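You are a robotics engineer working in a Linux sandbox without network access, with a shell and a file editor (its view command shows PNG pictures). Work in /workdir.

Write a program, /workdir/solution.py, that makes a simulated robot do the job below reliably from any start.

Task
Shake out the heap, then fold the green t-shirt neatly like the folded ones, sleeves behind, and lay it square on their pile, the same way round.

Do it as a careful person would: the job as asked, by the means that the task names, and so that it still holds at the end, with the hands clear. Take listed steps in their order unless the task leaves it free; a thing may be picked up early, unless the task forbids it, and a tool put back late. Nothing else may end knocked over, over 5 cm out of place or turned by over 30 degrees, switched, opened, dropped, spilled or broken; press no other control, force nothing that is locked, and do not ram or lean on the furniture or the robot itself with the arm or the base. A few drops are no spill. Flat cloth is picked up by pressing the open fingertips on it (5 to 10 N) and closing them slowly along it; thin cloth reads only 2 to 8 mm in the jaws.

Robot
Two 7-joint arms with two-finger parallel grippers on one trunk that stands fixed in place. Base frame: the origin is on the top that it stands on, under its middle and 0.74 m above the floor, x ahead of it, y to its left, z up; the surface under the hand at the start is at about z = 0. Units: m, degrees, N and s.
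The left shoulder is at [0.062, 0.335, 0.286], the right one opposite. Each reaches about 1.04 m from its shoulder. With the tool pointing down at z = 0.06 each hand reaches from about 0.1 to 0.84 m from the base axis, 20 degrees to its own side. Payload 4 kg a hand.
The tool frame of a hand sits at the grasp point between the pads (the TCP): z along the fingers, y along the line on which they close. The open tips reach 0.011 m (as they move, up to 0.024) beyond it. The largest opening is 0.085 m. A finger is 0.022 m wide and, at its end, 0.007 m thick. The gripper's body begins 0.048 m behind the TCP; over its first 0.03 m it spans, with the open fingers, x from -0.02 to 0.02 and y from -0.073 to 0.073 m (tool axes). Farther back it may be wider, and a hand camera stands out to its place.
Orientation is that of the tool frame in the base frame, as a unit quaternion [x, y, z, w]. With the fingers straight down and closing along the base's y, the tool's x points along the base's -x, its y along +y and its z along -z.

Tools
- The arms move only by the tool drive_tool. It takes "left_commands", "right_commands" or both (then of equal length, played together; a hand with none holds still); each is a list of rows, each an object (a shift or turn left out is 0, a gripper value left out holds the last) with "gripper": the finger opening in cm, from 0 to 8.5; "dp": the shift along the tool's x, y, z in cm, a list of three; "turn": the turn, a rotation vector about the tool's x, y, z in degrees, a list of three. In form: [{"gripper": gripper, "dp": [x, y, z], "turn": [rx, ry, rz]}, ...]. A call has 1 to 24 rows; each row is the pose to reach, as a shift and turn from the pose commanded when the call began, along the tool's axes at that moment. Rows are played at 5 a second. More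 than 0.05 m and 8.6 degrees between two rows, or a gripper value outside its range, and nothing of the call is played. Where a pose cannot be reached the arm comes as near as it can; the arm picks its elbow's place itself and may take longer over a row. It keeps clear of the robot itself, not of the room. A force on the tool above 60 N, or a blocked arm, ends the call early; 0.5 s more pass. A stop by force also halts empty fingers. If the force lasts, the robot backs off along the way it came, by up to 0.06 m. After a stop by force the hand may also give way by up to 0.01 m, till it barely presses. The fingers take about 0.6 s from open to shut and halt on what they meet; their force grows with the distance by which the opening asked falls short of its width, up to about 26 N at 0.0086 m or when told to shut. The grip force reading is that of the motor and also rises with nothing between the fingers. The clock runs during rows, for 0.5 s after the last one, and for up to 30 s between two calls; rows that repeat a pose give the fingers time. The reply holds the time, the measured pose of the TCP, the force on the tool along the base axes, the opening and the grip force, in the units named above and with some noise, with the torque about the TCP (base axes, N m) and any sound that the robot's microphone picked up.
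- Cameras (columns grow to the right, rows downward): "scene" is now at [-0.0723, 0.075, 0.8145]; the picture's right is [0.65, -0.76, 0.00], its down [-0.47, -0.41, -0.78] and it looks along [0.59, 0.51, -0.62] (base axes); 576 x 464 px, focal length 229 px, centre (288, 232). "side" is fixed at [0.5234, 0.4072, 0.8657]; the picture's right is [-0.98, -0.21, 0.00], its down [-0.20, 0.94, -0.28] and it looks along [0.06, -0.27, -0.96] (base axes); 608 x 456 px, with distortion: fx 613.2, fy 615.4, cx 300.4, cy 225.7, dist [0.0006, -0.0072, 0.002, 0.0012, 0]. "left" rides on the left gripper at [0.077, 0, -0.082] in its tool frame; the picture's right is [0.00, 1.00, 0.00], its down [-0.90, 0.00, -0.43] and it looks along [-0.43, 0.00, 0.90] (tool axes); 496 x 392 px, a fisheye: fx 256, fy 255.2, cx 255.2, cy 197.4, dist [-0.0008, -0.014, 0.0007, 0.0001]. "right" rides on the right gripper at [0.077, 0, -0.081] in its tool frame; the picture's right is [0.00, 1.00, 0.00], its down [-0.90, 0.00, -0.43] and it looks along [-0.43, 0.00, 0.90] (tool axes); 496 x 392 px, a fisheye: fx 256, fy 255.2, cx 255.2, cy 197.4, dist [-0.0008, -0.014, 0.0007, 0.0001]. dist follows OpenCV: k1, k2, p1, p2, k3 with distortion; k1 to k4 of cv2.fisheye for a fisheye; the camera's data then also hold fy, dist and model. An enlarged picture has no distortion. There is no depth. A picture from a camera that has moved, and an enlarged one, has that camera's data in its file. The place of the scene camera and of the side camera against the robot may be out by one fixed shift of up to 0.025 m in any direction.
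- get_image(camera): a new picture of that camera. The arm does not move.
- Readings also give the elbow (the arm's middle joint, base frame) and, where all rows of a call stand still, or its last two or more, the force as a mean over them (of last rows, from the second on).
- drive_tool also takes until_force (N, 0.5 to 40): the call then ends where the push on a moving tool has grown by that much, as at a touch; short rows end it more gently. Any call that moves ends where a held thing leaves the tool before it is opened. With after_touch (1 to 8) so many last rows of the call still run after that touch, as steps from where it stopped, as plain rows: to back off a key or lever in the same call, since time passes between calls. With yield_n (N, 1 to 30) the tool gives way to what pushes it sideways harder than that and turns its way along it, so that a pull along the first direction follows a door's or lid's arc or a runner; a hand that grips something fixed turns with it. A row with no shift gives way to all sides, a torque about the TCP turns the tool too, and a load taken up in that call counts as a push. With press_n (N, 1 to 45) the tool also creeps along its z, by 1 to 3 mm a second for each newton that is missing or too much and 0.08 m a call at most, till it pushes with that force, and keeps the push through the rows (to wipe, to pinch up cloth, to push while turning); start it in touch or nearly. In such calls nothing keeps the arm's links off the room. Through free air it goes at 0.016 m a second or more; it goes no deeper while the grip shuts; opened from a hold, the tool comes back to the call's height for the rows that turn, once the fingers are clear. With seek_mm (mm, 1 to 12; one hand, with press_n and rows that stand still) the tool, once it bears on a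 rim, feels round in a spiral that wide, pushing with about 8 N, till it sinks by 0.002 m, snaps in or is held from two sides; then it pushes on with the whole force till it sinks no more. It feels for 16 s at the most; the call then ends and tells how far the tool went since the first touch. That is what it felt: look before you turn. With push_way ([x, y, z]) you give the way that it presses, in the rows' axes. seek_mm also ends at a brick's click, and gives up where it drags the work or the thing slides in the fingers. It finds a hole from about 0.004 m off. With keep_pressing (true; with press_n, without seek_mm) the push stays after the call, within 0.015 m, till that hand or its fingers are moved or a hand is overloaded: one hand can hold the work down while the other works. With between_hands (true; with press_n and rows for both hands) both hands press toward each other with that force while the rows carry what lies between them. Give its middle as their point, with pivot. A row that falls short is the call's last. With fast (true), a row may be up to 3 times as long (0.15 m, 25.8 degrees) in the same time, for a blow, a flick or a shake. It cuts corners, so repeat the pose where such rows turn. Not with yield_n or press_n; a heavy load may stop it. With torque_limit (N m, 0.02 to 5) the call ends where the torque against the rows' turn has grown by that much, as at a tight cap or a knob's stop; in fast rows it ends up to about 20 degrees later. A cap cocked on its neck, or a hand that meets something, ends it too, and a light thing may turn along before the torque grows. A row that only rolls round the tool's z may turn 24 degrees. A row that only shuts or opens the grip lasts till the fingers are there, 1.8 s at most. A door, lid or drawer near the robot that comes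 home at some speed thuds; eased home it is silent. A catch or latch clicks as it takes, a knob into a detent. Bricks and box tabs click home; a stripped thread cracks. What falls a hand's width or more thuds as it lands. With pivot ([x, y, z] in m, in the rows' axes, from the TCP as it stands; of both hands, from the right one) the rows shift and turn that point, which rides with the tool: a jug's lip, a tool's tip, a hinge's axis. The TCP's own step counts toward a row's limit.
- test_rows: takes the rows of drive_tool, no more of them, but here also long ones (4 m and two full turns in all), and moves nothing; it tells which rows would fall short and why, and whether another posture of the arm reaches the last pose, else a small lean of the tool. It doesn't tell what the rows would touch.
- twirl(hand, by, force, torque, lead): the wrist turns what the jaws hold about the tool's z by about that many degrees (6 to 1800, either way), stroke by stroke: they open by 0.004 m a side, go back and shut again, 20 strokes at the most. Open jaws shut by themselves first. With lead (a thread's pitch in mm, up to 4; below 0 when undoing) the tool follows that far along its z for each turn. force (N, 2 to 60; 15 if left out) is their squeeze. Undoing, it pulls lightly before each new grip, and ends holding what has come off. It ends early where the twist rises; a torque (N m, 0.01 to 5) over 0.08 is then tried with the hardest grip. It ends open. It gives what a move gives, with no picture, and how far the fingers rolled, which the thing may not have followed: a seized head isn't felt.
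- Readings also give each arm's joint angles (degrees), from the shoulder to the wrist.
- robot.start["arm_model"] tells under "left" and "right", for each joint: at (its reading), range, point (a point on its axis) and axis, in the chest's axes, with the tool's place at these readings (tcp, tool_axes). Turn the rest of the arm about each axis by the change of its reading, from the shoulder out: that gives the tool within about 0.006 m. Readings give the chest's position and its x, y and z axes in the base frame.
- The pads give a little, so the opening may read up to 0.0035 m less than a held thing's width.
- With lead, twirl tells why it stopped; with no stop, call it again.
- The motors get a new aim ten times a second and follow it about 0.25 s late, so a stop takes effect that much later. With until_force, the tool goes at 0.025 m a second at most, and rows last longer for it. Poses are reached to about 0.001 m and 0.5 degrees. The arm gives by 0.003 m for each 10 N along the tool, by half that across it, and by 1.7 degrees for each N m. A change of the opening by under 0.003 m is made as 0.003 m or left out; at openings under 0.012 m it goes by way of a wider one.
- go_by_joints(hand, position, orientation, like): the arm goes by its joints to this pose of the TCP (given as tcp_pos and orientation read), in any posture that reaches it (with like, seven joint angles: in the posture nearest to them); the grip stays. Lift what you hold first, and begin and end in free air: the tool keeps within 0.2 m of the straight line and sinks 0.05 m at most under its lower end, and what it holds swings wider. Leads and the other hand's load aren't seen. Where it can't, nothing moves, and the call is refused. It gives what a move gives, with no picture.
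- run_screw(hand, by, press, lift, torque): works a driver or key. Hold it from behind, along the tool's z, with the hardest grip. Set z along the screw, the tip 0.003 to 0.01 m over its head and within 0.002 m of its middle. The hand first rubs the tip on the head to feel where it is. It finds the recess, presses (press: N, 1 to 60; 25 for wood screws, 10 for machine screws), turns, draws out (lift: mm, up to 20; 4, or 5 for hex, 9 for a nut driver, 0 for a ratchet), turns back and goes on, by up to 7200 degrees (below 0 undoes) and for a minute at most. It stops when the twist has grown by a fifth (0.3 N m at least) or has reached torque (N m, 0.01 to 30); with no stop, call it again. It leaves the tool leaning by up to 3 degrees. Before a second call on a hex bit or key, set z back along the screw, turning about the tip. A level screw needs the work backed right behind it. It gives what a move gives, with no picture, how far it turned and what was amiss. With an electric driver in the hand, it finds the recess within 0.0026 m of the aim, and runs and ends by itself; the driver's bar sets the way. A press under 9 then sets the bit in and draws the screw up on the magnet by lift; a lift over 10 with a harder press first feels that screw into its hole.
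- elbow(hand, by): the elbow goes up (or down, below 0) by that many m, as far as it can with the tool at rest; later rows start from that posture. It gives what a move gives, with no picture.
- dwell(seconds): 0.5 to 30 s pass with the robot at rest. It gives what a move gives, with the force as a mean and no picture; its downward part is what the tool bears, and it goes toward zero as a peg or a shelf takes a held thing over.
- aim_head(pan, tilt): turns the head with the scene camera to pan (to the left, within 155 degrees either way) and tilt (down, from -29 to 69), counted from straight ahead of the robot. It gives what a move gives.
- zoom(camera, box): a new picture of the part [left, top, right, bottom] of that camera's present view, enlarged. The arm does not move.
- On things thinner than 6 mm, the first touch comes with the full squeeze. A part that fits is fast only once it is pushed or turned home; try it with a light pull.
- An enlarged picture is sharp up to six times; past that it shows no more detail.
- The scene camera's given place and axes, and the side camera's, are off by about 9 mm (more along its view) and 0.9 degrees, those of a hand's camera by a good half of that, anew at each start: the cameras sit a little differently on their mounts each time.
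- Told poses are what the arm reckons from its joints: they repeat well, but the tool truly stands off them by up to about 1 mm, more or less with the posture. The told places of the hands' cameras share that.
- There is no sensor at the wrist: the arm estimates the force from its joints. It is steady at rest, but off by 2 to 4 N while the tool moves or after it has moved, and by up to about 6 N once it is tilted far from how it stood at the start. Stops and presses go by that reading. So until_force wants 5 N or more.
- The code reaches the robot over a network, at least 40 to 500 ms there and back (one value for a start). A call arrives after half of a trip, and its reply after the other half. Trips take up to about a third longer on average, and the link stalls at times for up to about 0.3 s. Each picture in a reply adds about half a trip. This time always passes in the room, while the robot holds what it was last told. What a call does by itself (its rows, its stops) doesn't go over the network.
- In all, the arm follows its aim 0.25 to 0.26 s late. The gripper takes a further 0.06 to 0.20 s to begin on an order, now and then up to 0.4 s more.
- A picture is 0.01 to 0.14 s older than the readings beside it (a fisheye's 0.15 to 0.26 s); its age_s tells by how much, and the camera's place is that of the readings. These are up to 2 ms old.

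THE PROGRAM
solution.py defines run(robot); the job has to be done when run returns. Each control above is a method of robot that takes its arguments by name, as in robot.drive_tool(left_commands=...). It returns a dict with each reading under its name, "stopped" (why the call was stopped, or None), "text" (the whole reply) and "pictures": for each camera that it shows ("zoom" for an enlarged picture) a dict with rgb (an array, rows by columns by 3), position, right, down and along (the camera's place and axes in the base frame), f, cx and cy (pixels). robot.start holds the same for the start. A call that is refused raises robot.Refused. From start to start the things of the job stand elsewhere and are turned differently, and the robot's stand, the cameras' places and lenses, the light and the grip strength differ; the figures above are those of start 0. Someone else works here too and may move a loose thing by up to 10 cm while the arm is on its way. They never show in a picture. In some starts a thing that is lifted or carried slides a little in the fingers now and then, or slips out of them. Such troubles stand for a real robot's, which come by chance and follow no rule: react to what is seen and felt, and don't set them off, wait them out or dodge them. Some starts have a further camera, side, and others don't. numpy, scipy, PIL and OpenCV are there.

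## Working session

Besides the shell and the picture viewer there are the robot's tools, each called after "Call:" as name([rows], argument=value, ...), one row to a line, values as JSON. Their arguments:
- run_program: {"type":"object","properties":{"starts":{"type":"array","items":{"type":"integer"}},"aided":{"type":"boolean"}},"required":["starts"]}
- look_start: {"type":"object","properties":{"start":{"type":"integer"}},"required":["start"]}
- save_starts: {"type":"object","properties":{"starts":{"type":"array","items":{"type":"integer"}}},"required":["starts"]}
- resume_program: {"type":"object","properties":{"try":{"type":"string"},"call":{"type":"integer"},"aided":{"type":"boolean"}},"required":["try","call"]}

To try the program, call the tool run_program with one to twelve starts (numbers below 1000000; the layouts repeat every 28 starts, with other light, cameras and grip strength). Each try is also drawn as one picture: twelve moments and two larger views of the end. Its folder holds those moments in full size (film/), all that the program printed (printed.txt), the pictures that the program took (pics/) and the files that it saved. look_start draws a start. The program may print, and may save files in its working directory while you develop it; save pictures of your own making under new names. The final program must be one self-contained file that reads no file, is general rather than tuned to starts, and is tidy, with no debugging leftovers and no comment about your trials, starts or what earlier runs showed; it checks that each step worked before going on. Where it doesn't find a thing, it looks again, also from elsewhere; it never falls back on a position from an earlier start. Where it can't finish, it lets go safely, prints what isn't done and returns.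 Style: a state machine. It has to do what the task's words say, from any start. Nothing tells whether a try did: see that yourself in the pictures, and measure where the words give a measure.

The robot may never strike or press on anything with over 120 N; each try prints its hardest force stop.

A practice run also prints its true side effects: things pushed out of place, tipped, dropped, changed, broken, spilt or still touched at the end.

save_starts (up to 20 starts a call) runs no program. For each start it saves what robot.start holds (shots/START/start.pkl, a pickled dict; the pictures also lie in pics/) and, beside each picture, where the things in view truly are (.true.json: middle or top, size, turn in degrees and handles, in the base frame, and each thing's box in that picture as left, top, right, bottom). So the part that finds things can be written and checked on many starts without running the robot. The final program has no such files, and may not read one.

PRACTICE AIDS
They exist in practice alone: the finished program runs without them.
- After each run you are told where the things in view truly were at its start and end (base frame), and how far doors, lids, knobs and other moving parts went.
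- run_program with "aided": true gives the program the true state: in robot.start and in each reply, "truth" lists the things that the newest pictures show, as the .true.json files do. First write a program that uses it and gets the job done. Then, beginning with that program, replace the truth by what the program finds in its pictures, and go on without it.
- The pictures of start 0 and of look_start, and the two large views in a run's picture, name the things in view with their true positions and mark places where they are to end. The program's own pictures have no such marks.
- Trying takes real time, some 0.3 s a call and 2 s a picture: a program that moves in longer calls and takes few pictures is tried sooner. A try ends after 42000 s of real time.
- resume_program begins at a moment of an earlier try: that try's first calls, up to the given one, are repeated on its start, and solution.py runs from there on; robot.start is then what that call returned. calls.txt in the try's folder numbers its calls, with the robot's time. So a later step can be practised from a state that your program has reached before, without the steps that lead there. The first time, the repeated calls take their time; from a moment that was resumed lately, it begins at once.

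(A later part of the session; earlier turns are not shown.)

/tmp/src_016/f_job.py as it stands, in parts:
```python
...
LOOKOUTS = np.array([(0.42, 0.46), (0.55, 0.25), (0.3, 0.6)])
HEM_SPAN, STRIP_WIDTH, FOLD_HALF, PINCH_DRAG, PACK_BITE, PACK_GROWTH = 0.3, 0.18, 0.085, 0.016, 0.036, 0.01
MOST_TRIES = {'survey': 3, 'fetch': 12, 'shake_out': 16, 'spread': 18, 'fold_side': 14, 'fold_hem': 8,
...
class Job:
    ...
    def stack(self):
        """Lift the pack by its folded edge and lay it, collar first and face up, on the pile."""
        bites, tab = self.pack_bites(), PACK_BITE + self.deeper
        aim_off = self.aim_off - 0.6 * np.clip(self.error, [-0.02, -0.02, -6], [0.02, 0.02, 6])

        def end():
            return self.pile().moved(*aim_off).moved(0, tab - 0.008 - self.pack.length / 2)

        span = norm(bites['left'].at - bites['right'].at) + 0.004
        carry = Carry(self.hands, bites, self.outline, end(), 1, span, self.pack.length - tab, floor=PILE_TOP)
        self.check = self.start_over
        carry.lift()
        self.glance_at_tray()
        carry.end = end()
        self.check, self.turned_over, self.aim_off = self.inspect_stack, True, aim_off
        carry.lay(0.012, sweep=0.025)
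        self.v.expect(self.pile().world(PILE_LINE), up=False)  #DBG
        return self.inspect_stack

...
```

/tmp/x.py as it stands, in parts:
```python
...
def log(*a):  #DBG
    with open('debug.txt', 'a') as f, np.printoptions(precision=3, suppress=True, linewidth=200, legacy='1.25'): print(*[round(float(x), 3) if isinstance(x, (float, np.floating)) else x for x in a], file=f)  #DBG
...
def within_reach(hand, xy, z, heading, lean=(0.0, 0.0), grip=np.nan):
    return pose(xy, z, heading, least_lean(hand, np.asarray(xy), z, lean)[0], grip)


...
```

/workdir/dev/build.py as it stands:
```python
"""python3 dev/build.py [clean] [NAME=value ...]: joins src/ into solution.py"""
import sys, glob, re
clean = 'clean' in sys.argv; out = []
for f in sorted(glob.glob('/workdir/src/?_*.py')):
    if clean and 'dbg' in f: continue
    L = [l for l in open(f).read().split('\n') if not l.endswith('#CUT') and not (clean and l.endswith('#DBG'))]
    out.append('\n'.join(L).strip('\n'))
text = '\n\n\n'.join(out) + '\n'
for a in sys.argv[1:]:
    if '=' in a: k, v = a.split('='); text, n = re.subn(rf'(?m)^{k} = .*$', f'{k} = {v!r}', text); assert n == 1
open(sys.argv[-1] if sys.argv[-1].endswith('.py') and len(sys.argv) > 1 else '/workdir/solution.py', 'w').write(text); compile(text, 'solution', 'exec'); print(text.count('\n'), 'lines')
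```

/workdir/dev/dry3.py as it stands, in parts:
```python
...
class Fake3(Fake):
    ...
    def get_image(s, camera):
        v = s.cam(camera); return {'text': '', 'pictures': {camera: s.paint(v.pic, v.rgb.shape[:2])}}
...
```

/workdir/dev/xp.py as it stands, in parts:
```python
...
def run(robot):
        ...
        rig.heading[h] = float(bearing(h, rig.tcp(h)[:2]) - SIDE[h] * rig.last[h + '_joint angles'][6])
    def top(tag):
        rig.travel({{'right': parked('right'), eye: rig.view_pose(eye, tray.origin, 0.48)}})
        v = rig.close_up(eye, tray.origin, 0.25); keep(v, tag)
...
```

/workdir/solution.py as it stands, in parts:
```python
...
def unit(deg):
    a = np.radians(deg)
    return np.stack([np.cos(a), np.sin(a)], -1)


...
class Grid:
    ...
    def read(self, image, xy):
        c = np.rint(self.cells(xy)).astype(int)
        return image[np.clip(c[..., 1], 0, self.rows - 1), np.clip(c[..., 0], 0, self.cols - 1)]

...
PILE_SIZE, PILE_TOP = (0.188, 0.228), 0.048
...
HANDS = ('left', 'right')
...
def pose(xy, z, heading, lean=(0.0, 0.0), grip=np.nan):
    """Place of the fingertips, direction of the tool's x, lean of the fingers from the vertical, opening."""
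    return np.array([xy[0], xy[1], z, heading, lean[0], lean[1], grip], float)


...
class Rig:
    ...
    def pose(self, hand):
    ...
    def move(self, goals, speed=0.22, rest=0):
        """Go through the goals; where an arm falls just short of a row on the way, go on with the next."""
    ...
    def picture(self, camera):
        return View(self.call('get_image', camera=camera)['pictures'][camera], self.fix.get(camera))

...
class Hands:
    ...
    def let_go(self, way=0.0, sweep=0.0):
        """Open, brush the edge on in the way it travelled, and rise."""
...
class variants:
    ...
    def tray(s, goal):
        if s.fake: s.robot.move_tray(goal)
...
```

View /workdir/view/a.jpg

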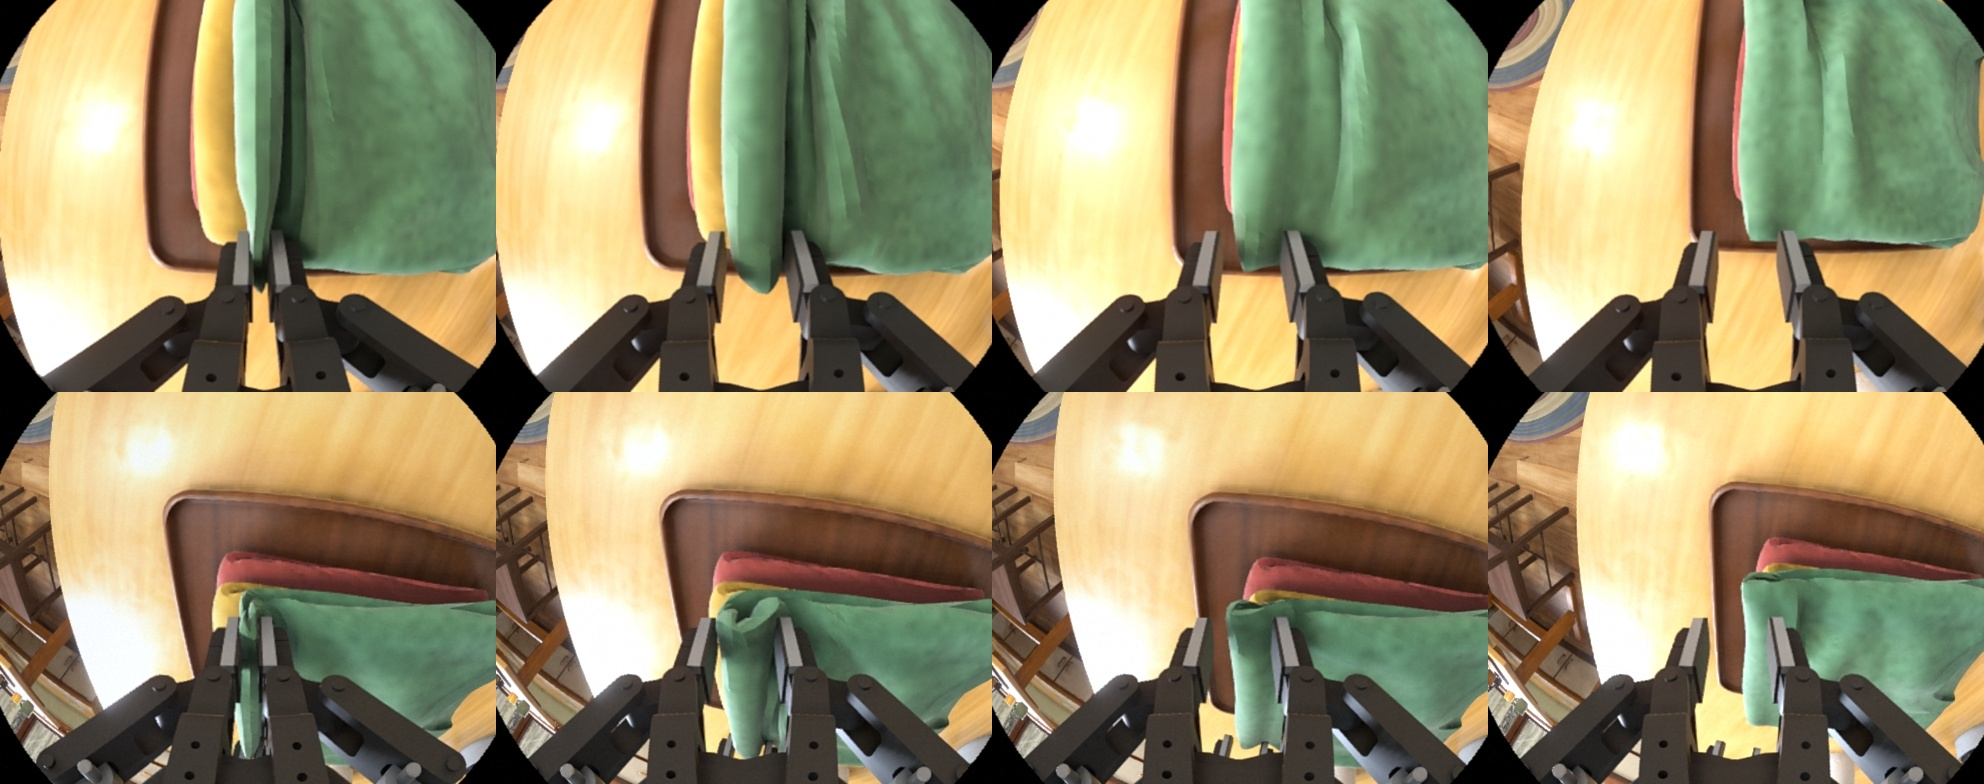

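```bash
cd /workdir; ls -l --time-style=full-iso runs/017_start166/{solution.py,film.png,debug.txt} | cut -c30-; grep '^  #' runs/017_start166/debug.txt | cut -c1-60
python3 - <<'EOF'
s=open('/workdir/dev/xp.py').read()
s=s.replace("    def top(tag):","    robot.start['pictures'] = {{h: robot.get_image(camera=h)['pictures'][h] for h in HANDS}}\n    def top(tag):")
open('/workdir/dev/xp.py','w').write(s)
EOF
cat > /tmp/e1.py <<'EOF'
hands.taken = {h: rig.pose(h) for h in HANDS}
way = tray.up + 180
P = dict(hands.taken)
def at(h, far, z, grip=np.nan): return pose(P[h][:2] + far * unit(way), PILE_TOP + z, P[h][3], P[h][4:6], grip)
hands.let_go(way, 0.025)
for h in HANDS: rig.picture(h)
for z in (0.014, 0.008):
    rig.move({h: [at(h, -0.02, 0.05, 0.03), at(h, -0.02, z), at(h, 0.04, z), at(h, 0.048, 0.052)] for h in HANDS}, 0.1)
    for h in HANDS: rig.picture(h)
top('a')
EOF
python3 dev/xp.py 016_start166 /tmp/e1.py
```

```text
037 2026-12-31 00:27:46.842402462 +0000 runs/017_start166/debug.txt
302 1970-01-01 00:00:00.000000000 +0000 runs/017_start166/film.png
073 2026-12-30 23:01:30.814454889 +0000 runs/017_start166/solution.py
  #1 get_image real 21 clock None  
  #2 get_image real 27 clock None  
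  #3 drive_tool real 85 clock 604.4  {'fast': False}
  #4 get_image real 11 clock None  
  #5 get_image real 11 clock None  
  #6 drive_tool real 66 clock 606.2  {'fast': False}
  #7 get_image real 9 clock None  
  #8 get_image real 24 clock None  
  #9 drive_tool real 37 clock 609.1  {'fast': False}
  #10 get_image real 2 clock None  
  #11 get_image real 2 clock None  
```

Call:
resume_program(try="016_start166", call=188, aided=true)

```text
start 166: the program crashed; ended at 626 s after 21 calls; force stops 0; side effects: tee tray was pushed out of place; picture: runs/018_start166/film.png
truly, at the start (base frame, m): green t-shirt middle [0.577, 0.339, 0.032], its own corners (two of the hem, then the upper outer ends) [[0.639, 0.388, 0.001], [0.585, 0.34, 0.001], [0.48, 0.391, 0.001], [0.666, 0.307, 0.001]], the middle of its top edge [0.495, 0.309, 0.005], 21% lying open; folded yellow t-shirt middle [0.285, 0.557, 0.037], turned -128.0 degrees; folded red t-shirt middle [0.29, 0.563, 0.016], turned -130.0 degrees; laundry tray middle [0.284, 0.561, 0.007], turned -129.0 degrees
truly, at the end (base frame, m): green t-shirt middle [0.453, 0.263, 0.057], its own corners (two of the hem, then the upper outer ends) [[0.45, 0.13, 0.061], [0.331, 0.191, 0.056], [0.455, 0.227, 0.056], [0.479, 0.218, 0.068]], the middle of its top edge [0.447, 0.174, 0.057], 28% lying open; folded yellow t-shirt middle [0.421, 0.223, 0.037], turned 153.0 degrees; folded red t-shirt middle [0.427, 0.22, 0.016], turned 150.0 degrees; laundry tray middle [0.425, 0.224, 0.007], turned 152.0 degrees
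Traceback (most recent call last):
  File "solution.py", line 1745, in run
    rig.move({h: [at(h, -0.02, 0.05, 0.03), at(h, -0.02, z), at(h, 0.04, z), at(h, 0.048, 0.052)] for h in HANDS}, 0.1)
    ~~~~~~~~^^^^^^^^^^^^^^^^^^^^^^^^^^^^^^^^^^^^^^^^^^^^^^^^^^^^^^^^^^^^^^^^^^^^^^^^^^^^^^^^^^^^^^^^^^^^^^^^^^^^^^^^^^^
  File "solution.py", line 689, in move
    raise Failed(stopped)
<run_path>.Failed: an arm fell short
```

```bash
cd /workdir; cat runs/018_start166/debug.txt | cut -c1-130; cat > dev/hp.py <<'EOF'
import cv2, glob, numpy as np, sys
fs=sorted(glob.glob(f'/workdir/runs/{sys.argv[1]}*/pics/*.png')); fs=[f for f in fs if 'left' in f or 'right' in f][2:]
ims=[cv2.imread(f) for f in fs]; ims=ims[:len(ims)//2*2]
a=np.vstack([np.hstack(ims[0::2]),np.hstack(ims[1::2])])
for t in sorted(glob.glob(f'/workdir/runs/{sys.argv[1]}*/top_*.png')): a=np.hstack([a,cv2.resize(cv2.imread(t),(a.shape[0],a.shape[0]))])
cv2.imwrite('/workdir/view/a.jpg',a)
EOF
python3 dev/hp.py 018
```

```text
  #1 drive_tool real 76 clock 605.5  {'fast': False}
        l 7 [0.3995, 0.3567, 0.1228] F [0.6, 0.0, 0.5] w 0.028 0.0 [-12, 16, -1, 131, -17, 24, 52]
        r 7 [0.5379, 0.2817, 0.1231] F [-0.9, 0.1, -0.3] w 0.03 0.1 [44, 66, -9, 31, -4, 67, -71]
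  #2 get_image real 2 clock None  
  #3 get_image real 2 clock None  
  #4 drive_tool real 32 clock 608.7  {'fast': False}
        l 10 [0.4035, 0.3611, 0.0855] F [-0.4, -1.8, 0.7] w 0.029 0.0 [-17, 22, -7, 132, -18, 15, 53]
        r 10 [0.5395, 0.2827, 0.0863] F [-2.6, -0.5, -1.1] w 0.03 0.1 [46, 81, -5, 1, -6, 87, -73]
SHORT 0.007 7 10
  #5 drive_tool real 17 clock 609.6  {'fast': False}
        l 3 [0.4046, 0.3634, 0.0947] F [-0.7, 0.7, 1.5] w 0.029 0.0 [-17, 21, -6, 132, -17, 17, 53]
        r 3 [0.5386, 0.284, 0.0881] F [-1.3, -0.1, -1.0] w 0.03 0.4 [47, 81, -4, 2, -7, 87, -73]
SHORT 0.009 0 3
  #6 drive_tool real 18 clock 610.7  {'fast': False}
        l 2 [0.4044, 0.366, 0.1045] F [-0.1, 0.6, 0.2] w 0.029 0.0 [-19, 20, -6, 131, -17, 20, 54]
        r 2 [0.54, 0.2843, 0.0917] F [-1.3, -0.1, -1.2] w 0.03 0.1 [47, 81, -4, 1, -7, 88, -73]
SHORT 0.017 0 2
  #7 drive_tool real 26 clock 612.2  {'fast': False}
        l 2 [0.4063, 0.3675, 0.1144] F [-1.0, 0.6, 0.2] w 0.029 0.0 [-18, 18, -6, 130, -16, 22, 53]
        r 2 [0.5399, 0.2853, 0.0985] F [1.1, 2.0, -0.9] w 0.03 0.0 [47, 79, -3, 3, -8, 86, -73]
SHORT 0.012 0 2
  #8 drive_tool real 7 clock 613.4  {'fast': False}
        l 2 [0.4069, 0.3677, 0.1181] F [-0.7, -0.5, 2.0] w 0.029 0.1 [-18, 18, -5, 129, -16, 24, 53]
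        r 2 [0.5393, 0.2866, 0.1017] F [-2.0, 0.3, -1.5] w 0.03 0.1 [47, 80, -3, 1, -8, 88, -73]
SHORT 0.012 0 2
  #9 drive_tool real 2 clock 614.3  {'fast': False}
        l 2 [0.4059, 0.3686, 0.1211] F [-0.4, 0.8, 3.2] w 0.029 0.0 [-17, 17, -4, 129, -15, 24, 51]
        r 2 [0.539, 0.2863, 0.1035] F [0.6, -1.1, 0.2] w 0.03 0.3 [47, 80, -3, 1, -8, 88, -73]
SHORT 0.012 0 2
  #10 drive_tool real 2 clock 615.2  {'fast': False}
        l 2 [0.4069, 0.3691, 0.122] F [0.0, -0.3, 1.1] w 0.029 0.1 [-17, 17, -4, 129, -15, 24, 51]
        r 2 [0.5398, 0.2866, 0.1069] F [-1.8, 0.0, -0.6] w 0.03 0.1 [47, 80, -3, 1, -8, 88, -73]
  #11 get_image real 2 clock None  
  #12 get_image real 3 clock None  
  #13 drive_tool real 51 clock 619.2  {'fast': False}
        l 13 [0.4033, 0.3622, 0.0802] F [1.7, 1.3, 2.6] w 0.029 0.2 [-21, 24, -11, 133, -14, 14, 51]
        r 13 [0.5408, 0.2837, 0.0813] F [0.8, -2.2, 3.0] w 0.03 1.1 [47, 81, -2, 2, -9, 87, -73]
SHORT 0.007 9 13
  #14 drive_tool real 35 clock 620.3  {'fast': False}
        l 3 [0.4041, 0.3637, 0.0941] F [-1.4, 1.5, -0.7] w 0.029 0.1 [-19, 21, -9, 132, -13, 17, 49]
        r 3 [0.5398, 0.2849, 0.0823] F [1.6, -1.4, 0.9] w 0.03 0.4 [47, 82, -2, 1, -10, 87, -73]
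SHORT 0.015 0 3
  #15 drive_tool real 28 clock 621.5  {'fast': False}
        l 3 [0.4054, 0.3658, 0.1013] F [-2.1, 1.0, 1.3] w 0.029 0.1 [-19, 20, -8, 131, -13, 19, 49]
        r 3 [0.5395, 0.2868, 0.0874] F [-0.8, 0.0, 0.9] w 0.03 0.4 [47, 81, -2, 1, -10, 87, -73]
SHORT 0.01 0 3
  #16 drive_tool real 21 clock 622.5  {'fast': False}
        l 3 [0.4064, 0.3662, 0.105] F [0.6, 1.1, 0.2] w 0.029 0.1 [-20, 20, -8, 130, -13, 21, 49]
        r 3 [0.5399, 0.2868, 0.0916] F [-1.8, 0.7, -1.1] w 0.03 0.0 [47, 81, -2, 1, -10, 87, -73]
SHORT 0.009 0 3
  #17 drive_tool real 23 clock 623.7  {'fast': False}
        l 2 [0.4053, 0.3667, 0.109] F [-0.9, -1.2, 1.6] w 0.029 0.0 [-21, 19, -9, 130, -14, 20, 50]
        r 2 [0.5394, 0.2877, 0.0945] F [-0.8, 1.0, 0.0] w 0.03 0.1 [47, 81, -2, 1, -10, 87, -73]
SHORT 0.018 0 2
  #18 drive_tool real 18 clock 625.1  {'fast': False}
        l 2 [0.4059, 0.3673, 0.1161] F [-0.5, 0.0, 3.1] w 0.029 0.1 [-21, 18, -9, 130, -13, 22, 50]
        r 2 [0.5402, 0.2879, 0.1019] F [0.4, 1.2, -2.6] w 0.03 0.1 [47, 80, 0, 2, -11, 87, -73]
SHORT 0.01 0 2
  #19 drive_tool real 3 clock 626.1  {'fast': False}
        l 2 [0.4066, 0.3686, 0.1199] F [-1.4, 0.1, 3.6] w 0.029 0.0 [-20, 17, -8, 129, -12, 23, 49]
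        r 2 [0.5395, 0.2887, 0.1029] F [-2.6, -0.1, -0.9] w 0.03 0.1 [47, 80, 0, 1, -11, 88, -73]
SHORT 0.012 0 2
```

View /workdir/view/a.jpg

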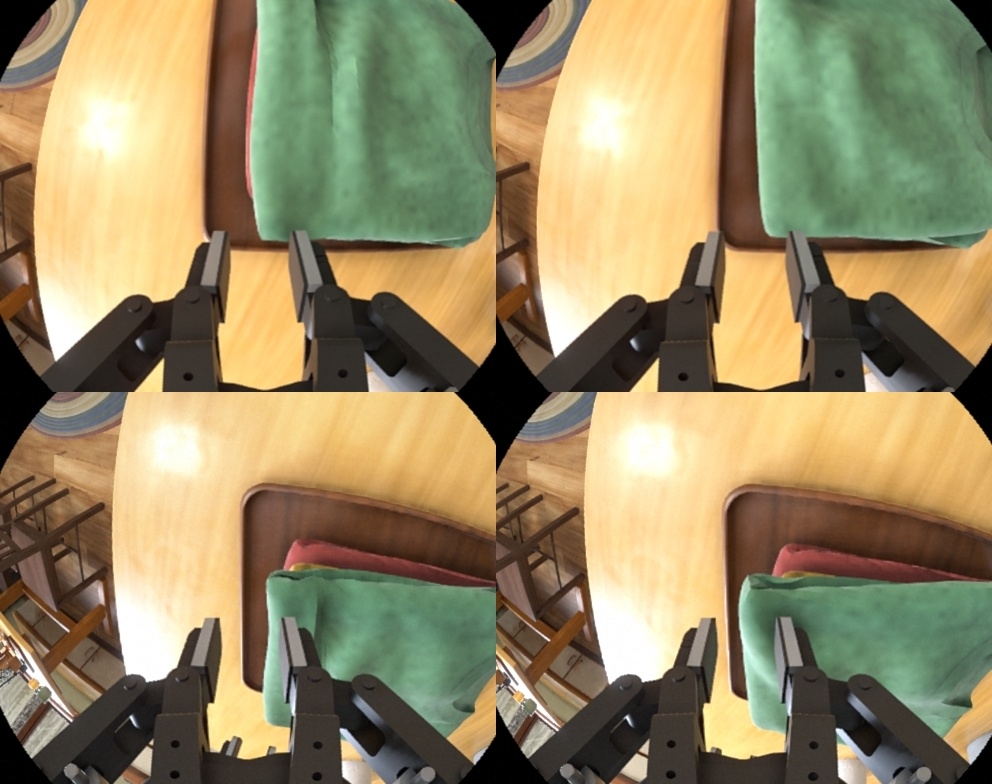

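```bash
cd /workdir; cat > /tmp/e1.py <<'EOF'
hands.taken = {h: rig.pose(h) for h in HANDS}
way = tray.up + 180
P = dict(hands.taken)
def at(h, far, z, grip=np.nan): return within_reach(h, P[h][:2] + far * unit(way), PILE_TOP + z, P[h][3], P[h][4:6], grip)
hands.let_go(way, $SWEEP)
if $Z:
    rig.move({h: [at(h, $A, 0.045, $G), at(h, $A, $Z), at(h, $B, $Z), at(h, $B + 0.008, 0.052)] for h in HANDS}, 0.1)
for h in HANDS: rig.picture(h)
top('a')
EOF
python3 dev/xp.py 016_start166 /tmp/e1.py SWEEP=0.04 Z=0 A=0 B=0 G=0
```

```text
(no output)
```

Call:
resume_program(try="016_start166", call=188, aided=true)

```text
start 166: the program ran to its end; ended at 623 s after 9 calls; force stops 0; side effects: tee tray was pushed out of place; picture: runs/019_start166/film.png
truly, at the start (base frame, m): green t-shirt middle [0.577, 0.339, 0.032], its own corners (two of the hem, then the upper outer ends) [[0.639, 0.388, 0.001], [0.585, 0.34, 0.001], [0.48, 0.391, 0.001], [0.666, 0.307, 0.001]], the middle of its top edge [0.495, 0.309, 0.005], 21% lying open; folded yellow t-shirt middle [0.285, 0.557, 0.037], turned -128.0 degrees; folded red t-shirt middle [0.29, 0.563, 0.016], turned -130.0 degrees; laundry tray middle [0.284, 0.561, 0.007], turned -129.0 degrees
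truly, at the end (base frame, m): green t-shirt middle [0.435, 0.233, 0.06], its own corners (two of the hem, then the upper outer ends) [[0.433, 0.111, 0.056], [0.319, 0.172, 0.056], [0.443, 0.206, 0.058], [0.458, 0.184, 0.069]], the middle of its top edge [0.401, 0.131, 0.055], 28% lying open; folded yellow t-shirt middle [0.421, 0.223, 0.037], turned 153.0 degrees; folded red t-shirt middle [0.427, 0.22, 0.016], turned 150.0 degrees; laundry tray middle [0.425, 0.224, 0.007], turned 152.0 degrees
a [-0.003 -0.009  2.024] [0.193 0.224 0.014]
```

```bash
cd /workdir; python3 dev/xp.py 016_start166 /tmp/e1.py SWEEP=0.025 Z=0.015 A=-0.02 B=0.03 G=0.03
```

```text
(no output)
```

Call:
resume_program(try="016_start166", call=188, aided=true)

```text
start 166: the program ran to its end; ended at 626 s after 10 calls; force stops 0; side effects: tee tray was pushed out of place; picture: runs/020_start166/film.png
truly, at the start (base frame, m): green t-shirt middle [0.577, 0.339, 0.032], its own corners (two of the hem, then the upper outer ends) [[0.639, 0.388, 0.001], [0.585, 0.34, 0.001], [0.48, 0.391, 0.001], [0.666, 0.307, 0.001]], the middle of its top edge [0.495, 0.309, 0.005], 21% lying open; folded yellow t-shirt middle [0.285, 0.557, 0.037], turned -128.0 degrees; folded red t-shirt middle [0.29, 0.563, 0.016], turned -130.0 degrees; laundry tray middle [0.284, 0.561, 0.007], turned -129.0 degrees
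truly, at the end (base frame, m): green t-shirt middle [0.437, 0.236, 0.06], its own corners (two of the hem, then the upper outer ends) [[0.433, 0.111, 0.058], [0.319, 0.172, 0.056], [0.443, 0.205, 0.057], [0.463, 0.189, 0.069]], the middle of its top edge [0.412, 0.136, 0.061], 29% lying open; folded yellow t-shirt middle [0.421, 0.223, 0.037], turned 153.0 degrees; folded red t-shirt middle [0.427, 0.22, 0.016], turned 150.0 degrees; laundry tray middle [0.425, 0.224, 0.007], turned 152.0 degrees
a [-0.004 -0.016  3.917] [0.196 0.223 0.016]
```

```bash
cd /workdir; python3 - <<'EOF'
import cv2, glob, numpy as np
ims=[cv2.imread(f) for f in sorted(glob.glob('/workdir/runs/0[12]*_start166/top_a.png'))]
cv2.imwrite('/workdir/view/a.jpg',np.hstack(ims))
EOF
```

```text
(no output)
```

View /workdir/view/a.jpg

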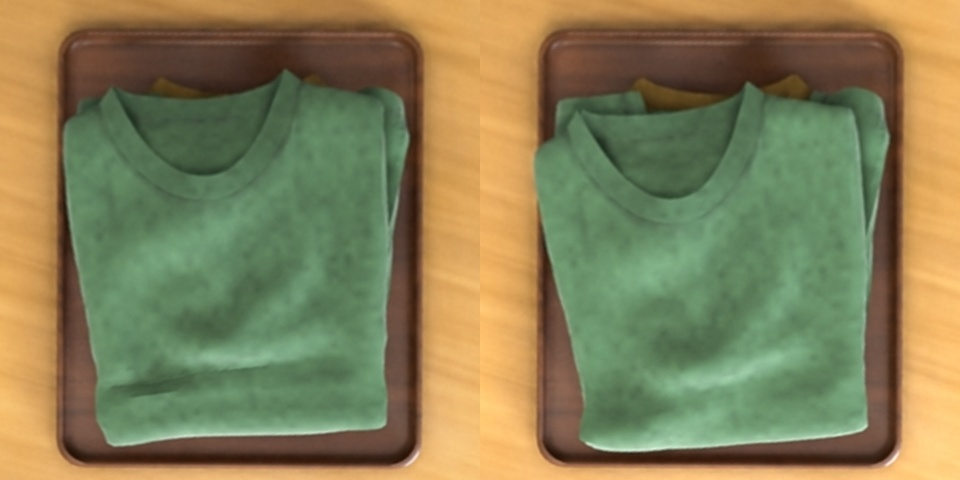

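```bash
cd /workdir; python3 - <<'EOF'
import json,glob
for r in ('017','018','019','020'):
    L=[json.loads(l) for l in open(glob.glob(f'runs/{r}_*/log.jsonl')[0])]
    out=[]
    for d in L:
        t=d['rep'].get('truth'); t=t.get('things') if isinstance(t,dict) else t
        for x in t or []:
            if 'green' in x['name']: out.append((d['n'],x.get('top_z'),x.get('size'))); g=x
    print(r,out[-2:])
print(g)
print([x for x in t if 'yellow' in x['name']])
EOF
```

```text
017 [(10, 0.081, None), (11, 0.081, None)]
018 [(18, 0.082, None), (19, 0.082, None)]
019 [(6, 0.081, None), (7, 0.081, None)]
020 [(7, 0.084, None), (8, 0.084, None)]
{'name': 'green t-shirt', 'centre': [0.437, 0.236, 0.06], 'corners': [[0.294, 0.189, 0.058], [0.471, 0.097, 0.051], [0.553, 0.293, 0.053], [0.396, 0.362, 0.058]], 'top_z': 0.084, 'own_corners': [[0.433, 0.111, 0.058], [0.319, 0.172, 0.056], [0.443, 0.205, 0.057], [0.463, 0.189, 0.069]], 'lies_open': 0.29, 'neck': [0.412, 0.136, 0.061]}
[{'name': 'folded yellow t-shirt', 'centre': [0.421, 0.223, 0.037], 'size': [0.189, 0.229, 0.021], 'yaw': 153.0, 'tilt': 0, 'foot_top_z': [0.027, 0.048]}]
```

```bash
cd /workdir; sed -i 's/0.016, 0.036, 0.01$/0.016, 0.036, 0.004/; s/tab - 0.008 - self.pack.length/tab - 0.005 - self.pack.length/; s/carry.lay(0.012, sweep=0.025)/carry.lay(0.012, sweep=0.035)/' src/f_job.py; diff /tmp/src_016/f_job.py src/f_job.py; python3 dev/build.py clean; awk 'length>120' solution.py | wc -l;  awk 'length>128{print FILENAME":"FNR": "$0}' src/[a-f]_*.py | grep -v '#DBG'; cat dev/ed.py; cat src/a_vis.py
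```

```text
5c5
< HEM_SPAN, STRIP_WIDTH, FOLD_HALF, PINCH_DRAG, PACK_BITE, PACK_GROWTH = 0.3, 0.18, 0.085, 0.016, 0.036, 0.01
---
> HEM_SPAN, STRIP_WIDTH, FOLD_HALF, PINCH_DRAG, PACK_BITE, PACK_GROWTH = 0.3, 0.18, 0.085, 0.016, 0.036, 0.004
420c420
<             return self.pile().moved(*aim_off).moved(0, tab - 0.008 - self.pack.length / 2)
---
>             return self.pile().moved(*aim_off).moved(0, tab - 0.005 - self.pack.length / 2)
429c429
<         carry.lay(0.012, sweep=0.025)
---
>         carry.lay(0.012, sweep=0.035)
1644 lines
43
src/b_cloth.py:198:     return float((steps(frame, scale) > 0.15).mean() / max(grid.read(bare, frame.world(rim + 0.003 * outward)).mean(), 0.7)), frame
src/b_cloth.py:246:     return score, turned([(-0.3, left), (far - cut, left), (far, left - cut), (far, right + cut), (far - cut, right), (-0.3, right)], deg)
src/c_rig.py:65:     return np.minimum.reduce([0.727 - d, d - 0.245, ahead - 0.17, (114 - wrist_bend) * 0.004, (shoulder_bend + 5) * 0.002, *body])
src/c_rig.py:201:             self.move({h: [within_reach(h, p[:2], z, p[3], p[4:6], grip) for z, grip in ((HOVER - 0.01, np.nan), (HOVER, WIDE_OPEN))]
src/d_plan.py:104:         leans, room = zip(*[least_lean(h, xy, PILE_TOP + z, LEAN_APART * unit(aim - 90 * SIDE[h])) for h, xy in zip(HANDS, tips)])
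src/d_plan.py:196:             after = [np.minimum.reduce([reach_margin('left', a, 0.0, np.zeros(2)), reach_margin('right', b, 0.0, np.zeros(2)), arms_apart(a, b)])
src/d_plan.py:225:             room = min(*[edge_rooms(f, PACK_HALF, 0.005)[0] for f in way], both_reach(LOW, *pack_places(way[-1].moved(0, -0.03))))
src/d_plan.py:231:         return 0.002 * lean + 0.02 * moved + 0.03 * norm(goals.origin - self.tray.origin) + 0.0001 * np.abs(goals.up - self.tray.up)
src/d_plan.py:238:             value = 10 * np.minimum(np.minimum(room, twist_room(twists, pack_places(pack))), 0.015) - self.tray_costs(goals, lean)
src/e_hands.py:23:             options[hand].append((twist + 30 * max(twist - MOST_TWIST, 0), norm(gap) < 0.25 and gap @ unit(heading) > 0, heading))
src/e_hands.py:59:         low = {h: pose(b.at, b.floor + 0.004 + b.thick + 0.0002 * norm(leans[h]), headings[h], leans[h], b.opening) for h, b in bites.items()}
src/e_hands.py:78:         stopped = rig.play({h: [self.taken[h]] * 6 + [shifted(self.taken[h], grip=0.0)] for h in low}, press_n=float(force + offset))
src/e_hands.py:168:         self.now = np.array([*(left.at + right.at) / 2, max(left.floor, right.floor), facing(left.at, right.at), norm(left.at - right.at)])
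src/f_job.py:77:         rig.travel({h: rig.view_pose(h, spot * [1, SIDE[h]], 0.6) for h in sorted(HANDS, key=lambda h: -SIDE[h] * rig.tcp(h)[1])})
src/f_job.py:255:             bites[side] = self.bench.bite(self.outline, foot.world((x, self.outline.foot(foot, x))), foot.up, deep + self.deeper, thick)
src/f_job.py:274:             value, end = best_spot(lambda f: self.bench.lay_room(f, span, 0.41, LYING_OPEN), lambda f: fold_room(f.moved(0, -0.026)))
src/f_job.py:318:             rooms = [min(self.bench.finger_room(axis.world(tips[side])), self.bench.finger_room(pulled.world(tips[side]), held=True)),
src/f_job.py:321:             options.append((np.minimum(rooms, 0.003).sum() - 0.1 * pull + 0.001 * axis.world((side, 0))[0], min(rooms), side, pull))
src/f_job.py:347:         self.axis = axis = outline.settle(self.axis, np.vstack([neck, HEM_LINE[unfolded | (np.abs(HEM_LINE[:, 0]) < 0.06)]]), 0.004)
src/f_job.py:442:         beyond = np.abs(error[:2]) + np.abs([pack.width, pack.length] - np.array(PILE_SIZE)) / 2 + 0.1 * np.radians(abs(error[2]))
def sub(f, a, b):
    s=open(f).read(); assert s.count(a)==1,(f,a,s.count(a)); open(f,'w').write(s.replace(a,b))
def cut(f, a, b, new):
    s=open(f).read(); i=s.index(a); j=s.index(b,i) if b else len(s); open(f,'w').write(s[:i]+new+s[j:])
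A,B,C,D,E,F,G=['/workdir/src/'+n+'.py' for n in ('a_vis','b_cloth','c_rig','d_plan','e_hands','f_job','g_dbg')]
"""Shake out the green t-shirt, fold it like the ones on the pile and lay it on them.

The shirt is shaken out by two tips of the heap, spread face down by its hem and folded: both sides in,
then the hem up. Both hands turn it over onto the pile, whose tray is drawn within their reach for that
and then put back. Lengths are in m, angles in degrees, places in the base frame.
"""
import collections
import functools
import itertools
import math
import json, os, re, time  #DBG

import cv2
import numpy as np
from scipy.ndimage import gaussian_filter1d, map_coordinates
from scipy.optimize import least_squares
from scipy.spatial import cKDTree
from scipy.spatial.transform import Rotation as Rot


def log(*a):  #DBG
    with open('debug.txt', 'a') as f, np.printoptions(precision=3, suppress=True, linewidth=200, legacy='1.25'): print(*[round(float(x), 3) if isinstance(x, (float, np.floating)) else x for x in a], file=f)  #DBG
#DBG
#DBG
class Failed(Exception):
    """A step did not do what it should."""


# ---------------------------------------------------------------- Geometry

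def norm(v):
    return np.linalg.norm(v, axis=-1)


def unit(deg):
    a = np.radians(deg)
    return np.stack([np.cos(a), np.sin(a)], -1)


def angle_of(v):
    v = np.asarray(v)
    return np.degrees(np.arctan2(v[..., 1], v[..., 0]))


def wrap(deg):
    return (deg + 180.0) % 360.0 - 180.0


def turned(points, deg):
    points = np.asarray(points, float)
    return points[..., :1] * unit(deg) + points[..., 1:] * unit(deg + 90)


def trace(corners, step=0.01):
    """Evenly spaced points along a broken line."""
    corners = np.asarray(corners, float)
    run = np.append(0, norm(np.diff(corners, axis=0)).cumsum())
    at = np.linspace(0, run[-1], int(run[-1] / step) + 1)
    return np.column_stack([np.interp(at, run, corners[:, k]) for k in (0, 1)])


def mirrored(half):
    half = np.asarray(half, float)
    return np.vstack([half[::-1] * [-1, 1], half])


def rectangle(size):
    return np.array([[1, 1], [-1, 1], [-1, -1], [1, -1], [1, 1]]) * np.array(size) / 2


class Frame:
    """Axes on the table, or many such: y runs in the direction `up`, x to the right of it."""

    def __init__(self, origin, up):
        self.origin, self.up = np.asarray(origin, float), up * 1.0

    def world(self, local):
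        return self.origin + turned(local, self.up - 90)

    def local(self, world):
        return turned(np.asarray(world) - self.origin, 90 - self.up)

    def moved(self, x=0.0, y=0.0, turn=0.0):
        return Frame(self.world((x, y)), self.up + turn)

    def picked(self, which):
        return Frame(self.origin[which], self.up[which])

    def offset_to(self, other):
        return (*self.local(other.origin), wrap(other.up - self.up))

    def toward(self, other, share):
        return Frame(self.origin + share * (other.origin - self.origin), self.up + share * wrap(other.up - self.up))


class Grid:
    """A top-down raster: columns run along x, rows along y."""

    def __init__(self, low, high, res):
        self.low, self.res = np.array(low, float), res
        self.cols, self.rows = np.rint((np.array(high) - self.low) / res).astype(int) + 1
        self.xy = self.world(np.stack(np.meshgrid(np.arange(self.cols), np.arange(self.rows)), -1))

    @classmethod
    def around(cls, centre, half, res):
        return cls(np.array(centre) - half, np.array(centre) + half, res)

    def world(self, cells):
        return self.low + np.asarray(cells) * self.res

    def cells(self, xy):
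        return (np.asarray(xy) - self.low) / self.res

    def read(self, image, xy):
        c = np.rint(self.cells(xy)).astype(int)
        return image[np.clip(c[..., 1], 0, self.rows - 1), np.clip(c[..., 0], 0, self.cols - 1)]

    def fill(self, polygon):
        mask = np.zeros((self.rows, self.cols), np.uint8)
        return cv2.fillPoly(mask, [np.rint(self.cells(polygon) * 16).astype(np.int32)], 1, shift=4)

    def depth(self, mask):
        """Distance to the mask's edge, above zero inside."""
        mask = mask.astype(np.uint8)
        inner = cv2.distanceTransform(mask, cv2.DIST_L2, 5)
        outer = cv2.distanceTransform(1 - mask, cv2.DIST_L2, 5)
        return np.where(mask > 0, inner - 0.5, 0.5 - outer) * self.res


ROOM = Grid((-0.3, -1.0), (1.1, 1.0), 0.01)


# ---------------------------------------------------------------- Pictures

class View:
    """A picture with its camera; `fix` is a shift and a turn of the camera in its own axes."""

    def __init__(self, pic, fix=None):
        self.pic, self.rgb = pic, np.asarray(pic['rgb'])
        self.axes = Rot.from_matrix(np.array([pic['right'], pic['down'], pic['along']], float).T).as_matrix()
        self.at = np.array(pic['position'], float)
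        if fix is not None:
            self.at = self.at + self.axes @ fix[:3]
            self.axes = self.axes @ Rot.from_rotvec(fix[3:]).as_matrix()
        self.focal = np.array([pic['f'], pic.get('fy', pic['f'])], float)
        self.centre = np.array([pic['cx'], pic['cy']], float) - 0.5
        self.fisheye = pic.get('model') == 'fisheye'

    def bend(self, theta):
        return np.polyval([*self.pic['dist'][::-1], 1.0], theta * theta)

    def pixels(self, xy, z):
        xy = np.asarray(xy, float)
        d = (np.concatenate([xy, np.full_like(xy[..., :1], z)], -1) - self.at) @ self.axes
        if self.fisheye:
            r = np.maximum(norm(d[..., :2]), 1e-9)
            theta = np.minimum(np.arctan2(r, d[..., 2]), 1.3)
            scale = theta * self.bend(theta) / r
        else:
            scale = 1 / np.maximum(d[..., 2], 1e-3)
        return self.centre + self.focal * d[..., :2] * scale[..., None]

    def rays(self, pixels):
        """Unit rays through the pixels, in the camera's own axes."""
        q = (np.asarray(pixels, float) - self.centre) / self.focal
        r = np.maximum(norm(q), 1e-9)[..., None]
        theta = r if self.fisheye else np.arctan(r)
        for _ in range(5 if self.fisheye else 0):
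            theta = r / self.bend(theta)
        return np.concatenate([q / r * np.sin(theta), np.cos(theta)], -1)

    def on_plane(self, pixels, z):
        d = self.rays(pixels) @ self.axes.T
        return self.at[:2] + d[..., :2] * (z - self.at[2]) / np.minimum(d[..., 2:], -1e-6)

    def top_down(self, xy, z=0.0):
        """The picture's colours at a raster of places at height z, and where it has anything to show."""
        uv = self.pixels(xy, z).astype(np.float32)
        seen = ((uv > 1) & (uv < np.array(self.rgb.shape[1::-1]) - 2)).all(-1)
        if self.fisheye:
            seen &= norm((uv - self.centre) / self.focal) < 1.0
        return cv2.remap(self.rgb, uv[..., 0], uv[..., 1], cv2.INTER_LINEAR, borderMode=cv2.BORDER_REPLICATE), seen


def log_colour(rgb, blur=1.0):
    return np.log(cv2.GaussianBlur(rgb.astype(np.float32), (0, 0), blur) + 8.0)


def green_mask(rgb, blur=0.8):
    c = log_colour(rgb, blur)
    return (c[..., 1] - c[..., 0] > 0.07) & (c[..., 1] - c[..., 2] > 0.03) & (rgb[..., 1] > 22)


def warm_mask(rgb):
    c = log_colour(rgb)
    return (c[..., 0] - c[..., 2] > 0.25) & (c[..., 0] > c[..., 1]) & (rgb[..., 0] > 40)


def yellowness(rgb):
    c = log_colour(rgb)
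    return c[..., 1] - 0.5 * (c[..., 0] + c[..., 2])


def opened(mask, size):
    return cv2.morphologyEx(mask.astype(np.uint8), cv2.MORPH_OPEN, np.ones((size, size)))


def blobs(mask):
    count, labels, stats, _ = cv2.connectedComponentsWithStats(mask.astype(np.uint8))
    return [labels == i for i in sorted(range(1, count), key=lambda i: -stats[i, cv2.CC_STAT_AREA])[:4]]


def rim_of(mask):
    contours, _ = cv2.findContours(mask.astype(np.uint8), cv2.RETR_EXTERNAL, cv2.CHAIN_APPROX_NONE)
    return max(contours, key=cv2.contourArea)[:, 0].astype(float) if contours else np.zeros((0, 2))


def camera_fix(pics, z):
    """The shift and turn of a hand's camera under which its pictures of the lying shirt agree."""
    rims = [gaussian_filter1d(rim_of(green_mask(np.asarray(p['rgb']))), 2, axis=0, mode='wrap') for p in pics]
    usual = np.array([0.003] * 3 + [0.005] * 3)

    def misfit(fix, slack):
        curves = [View(p, fix * usual).on_plane(rim, z) for p, rim in zip(pics, rims)]
        gaps = []
        for curve, other in zip(curves, curves[1:] + curves[:1]):
            near = cKDTree(other).query(curve[::8])[1]
            along = np.roll(other, -2, 0)[near] - np.roll(other, 2, 0)[near]
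            gap = curve[::8] - other[near]
            gaps.append((gap[:, 0] * along[:, 1] - gap[:, 1] * along[:, 0]) / (norm(along) + 1e-9))
        gaps = np.concatenate(gaps)
        return np.append(np.arctan(gaps / slack) * slack / 0.001 * math.sqrt(20 / len(gaps)), fix)

    fix = np.zeros(6)
    for slack in (0.01, 0.002):
        fix = least_squares(misfit, fix, args=(slack,), max_nfev=25).x
    log('FIX', fix, 'rms', norm(misfit(fix, 0.002)[:-6]) / math.sqrt(20), 'before', norm(misfit(0 * fix, 0.002)[:-6]) / math.sqrt(20))  #DBG
    return fix * usual * (np.abs(fix).max() < 4.5)
```

```bash
cd /workdir; cp solution.py /tmp/before_wrap.py; awk 'length>120{print FILENAME":"FNR": "$0}' src/[a-f]_*.py | grep -v '#DBG' | sed 's/^src\///' | awk '{l=$0; sub(/^[^ ]* /,"",l); if (length(l)<=128) print}'
```

```text
b_cloth.py:93:         neck = max(necks, key=lambda f: self.match(f, NECK_LINE, 0.003) - 8 * max(abs(frame.local(f.origin)[0]) - 0.03, 0))
b_cloth.py:125:         self.smooth = self.lies_open and hem_fit > 0.85 and self.length > 0.41 and skew < 4 and sleeves > BODY_WIDTH / 2 + 0.011
b_cloth.py:174:         sides = [mean(up, (s * a, 0), (0.01, 2 * b)) for s in (-1, 1)] + [mean(up, (0, s * b), (2 * a, 0.01)) for s in (-1, 1)]
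b_cloth.py:182:     """The share of the tray's rim, where no green cloth hides it, that shows as a step from dark to light; and its axes."""
b_cloth.py:204:     return near if near[0] > 0.85 else max(near, fit_rim(view, find_tray(view)[1]), key=lambda f: f[0] + 0.1 * (f is near))
c_rig.py:173:             count = max(max(norm(aim[h][:3] - now[h][:3]) / step, norm(aim[h][3:6] - now[h][3:6]) / turn, 0.5) for h in goals)
d_plan.py:19: LYING_OPEN = patch((-0.02, 0.17), (0.07, 0.17), (0.15, 0.165), (0.23, 0.205), (0.305, 0.255), (0.37, 0.14), (0.42, 0.06))
d_plan.py:53:     rooms = pair_rooms(*map(bites.get, HANDS)) if len(bites) > 1 else np.array([b.options(h)[1] for h, b in bites.items()])
d_plan.py:90:         rooms.append(np.maximum(*[np.minimum(pair_room(*bites[::way]), both_reach(LOW, *ends[::way])) for way in (1, -1)]))
d_plan.py:111:     """The room in the last joints for these twists after a pinch at these places, one camera at least turned outward."""
d_plan.py:199:             cloth = np.minimum.reduce([self.room(SPOTS) - 0.05, self.room((SPOTS + trailing) / 2) - 0.06, self.room(trailing)])
d_plan.py:215:             free = np.minimum.reduce([ROOM.read(self.on_table, tray.origin) - 0.115, reach_margin(hand, xy, 0.0, lean) - 0.005,
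d_plan.py:248:         """Where to slide the tray (None: leave it), so that both hands can take the pack from the pile and lay it again."""
e_hands.py:24:     best = min(itertools.product(*options.values()), key=lambda c: sum(o[0] for o in c) + 100 * sum(o[1] for o in c) ** 4)
e_hands.py:38:         goals = {h: within_reach(h, low[h][:2], HOVER + 0.01, low[h][3], low[h][4:6]) if h in low else parked(h) for h in HANDS}
e_hands.py:73:         """Press the open fingertips on the cloth, allowing for the offset in the force reading, and close them along it."""
e_hands.py:154:             rig.move({hand: [shifted(p, grip=rim.opening), shifted(p), shifted(p, -0.1 * np.radians(p[4:6]), 0.1)]}, 0.12)
e_hands.py:224:         states = [self.state(self.hang + DRAG, self.hang + 0.005), self.state(DRAG, height + 0.008), self.state(0, height)]
f_job.py:202:             if (shirt.smooth and (self.well_placed or self.first_fold(shirt.axis)[0] > -0.005)) or self.round['open'] > 2:
f_job.py:214:         """Drag the shirt to where both hands reach it: by a corner of its hem, by a tip or, from the pile, by one side."""
f_job.py:336:         self.hands.fold(bites, self.outline, axis.world((side * half, 0)), axis.up + 90 * side, heights, sweep=0.012, pull=pull)
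f_job.py:358:         uneven = abs(np.median(widths) - STRIP_WIDTH) > 0.022 or np.abs(widths - STRIP_WIDTH).max() > 0.04 or off_middle > 0.022
f_job.py:371:         self.hands.fold(self.hem_bites(), self.outline, line, axis.up, {h: 0.02 for h in HANDS}, sweep=0.03, widen=0.003)
```

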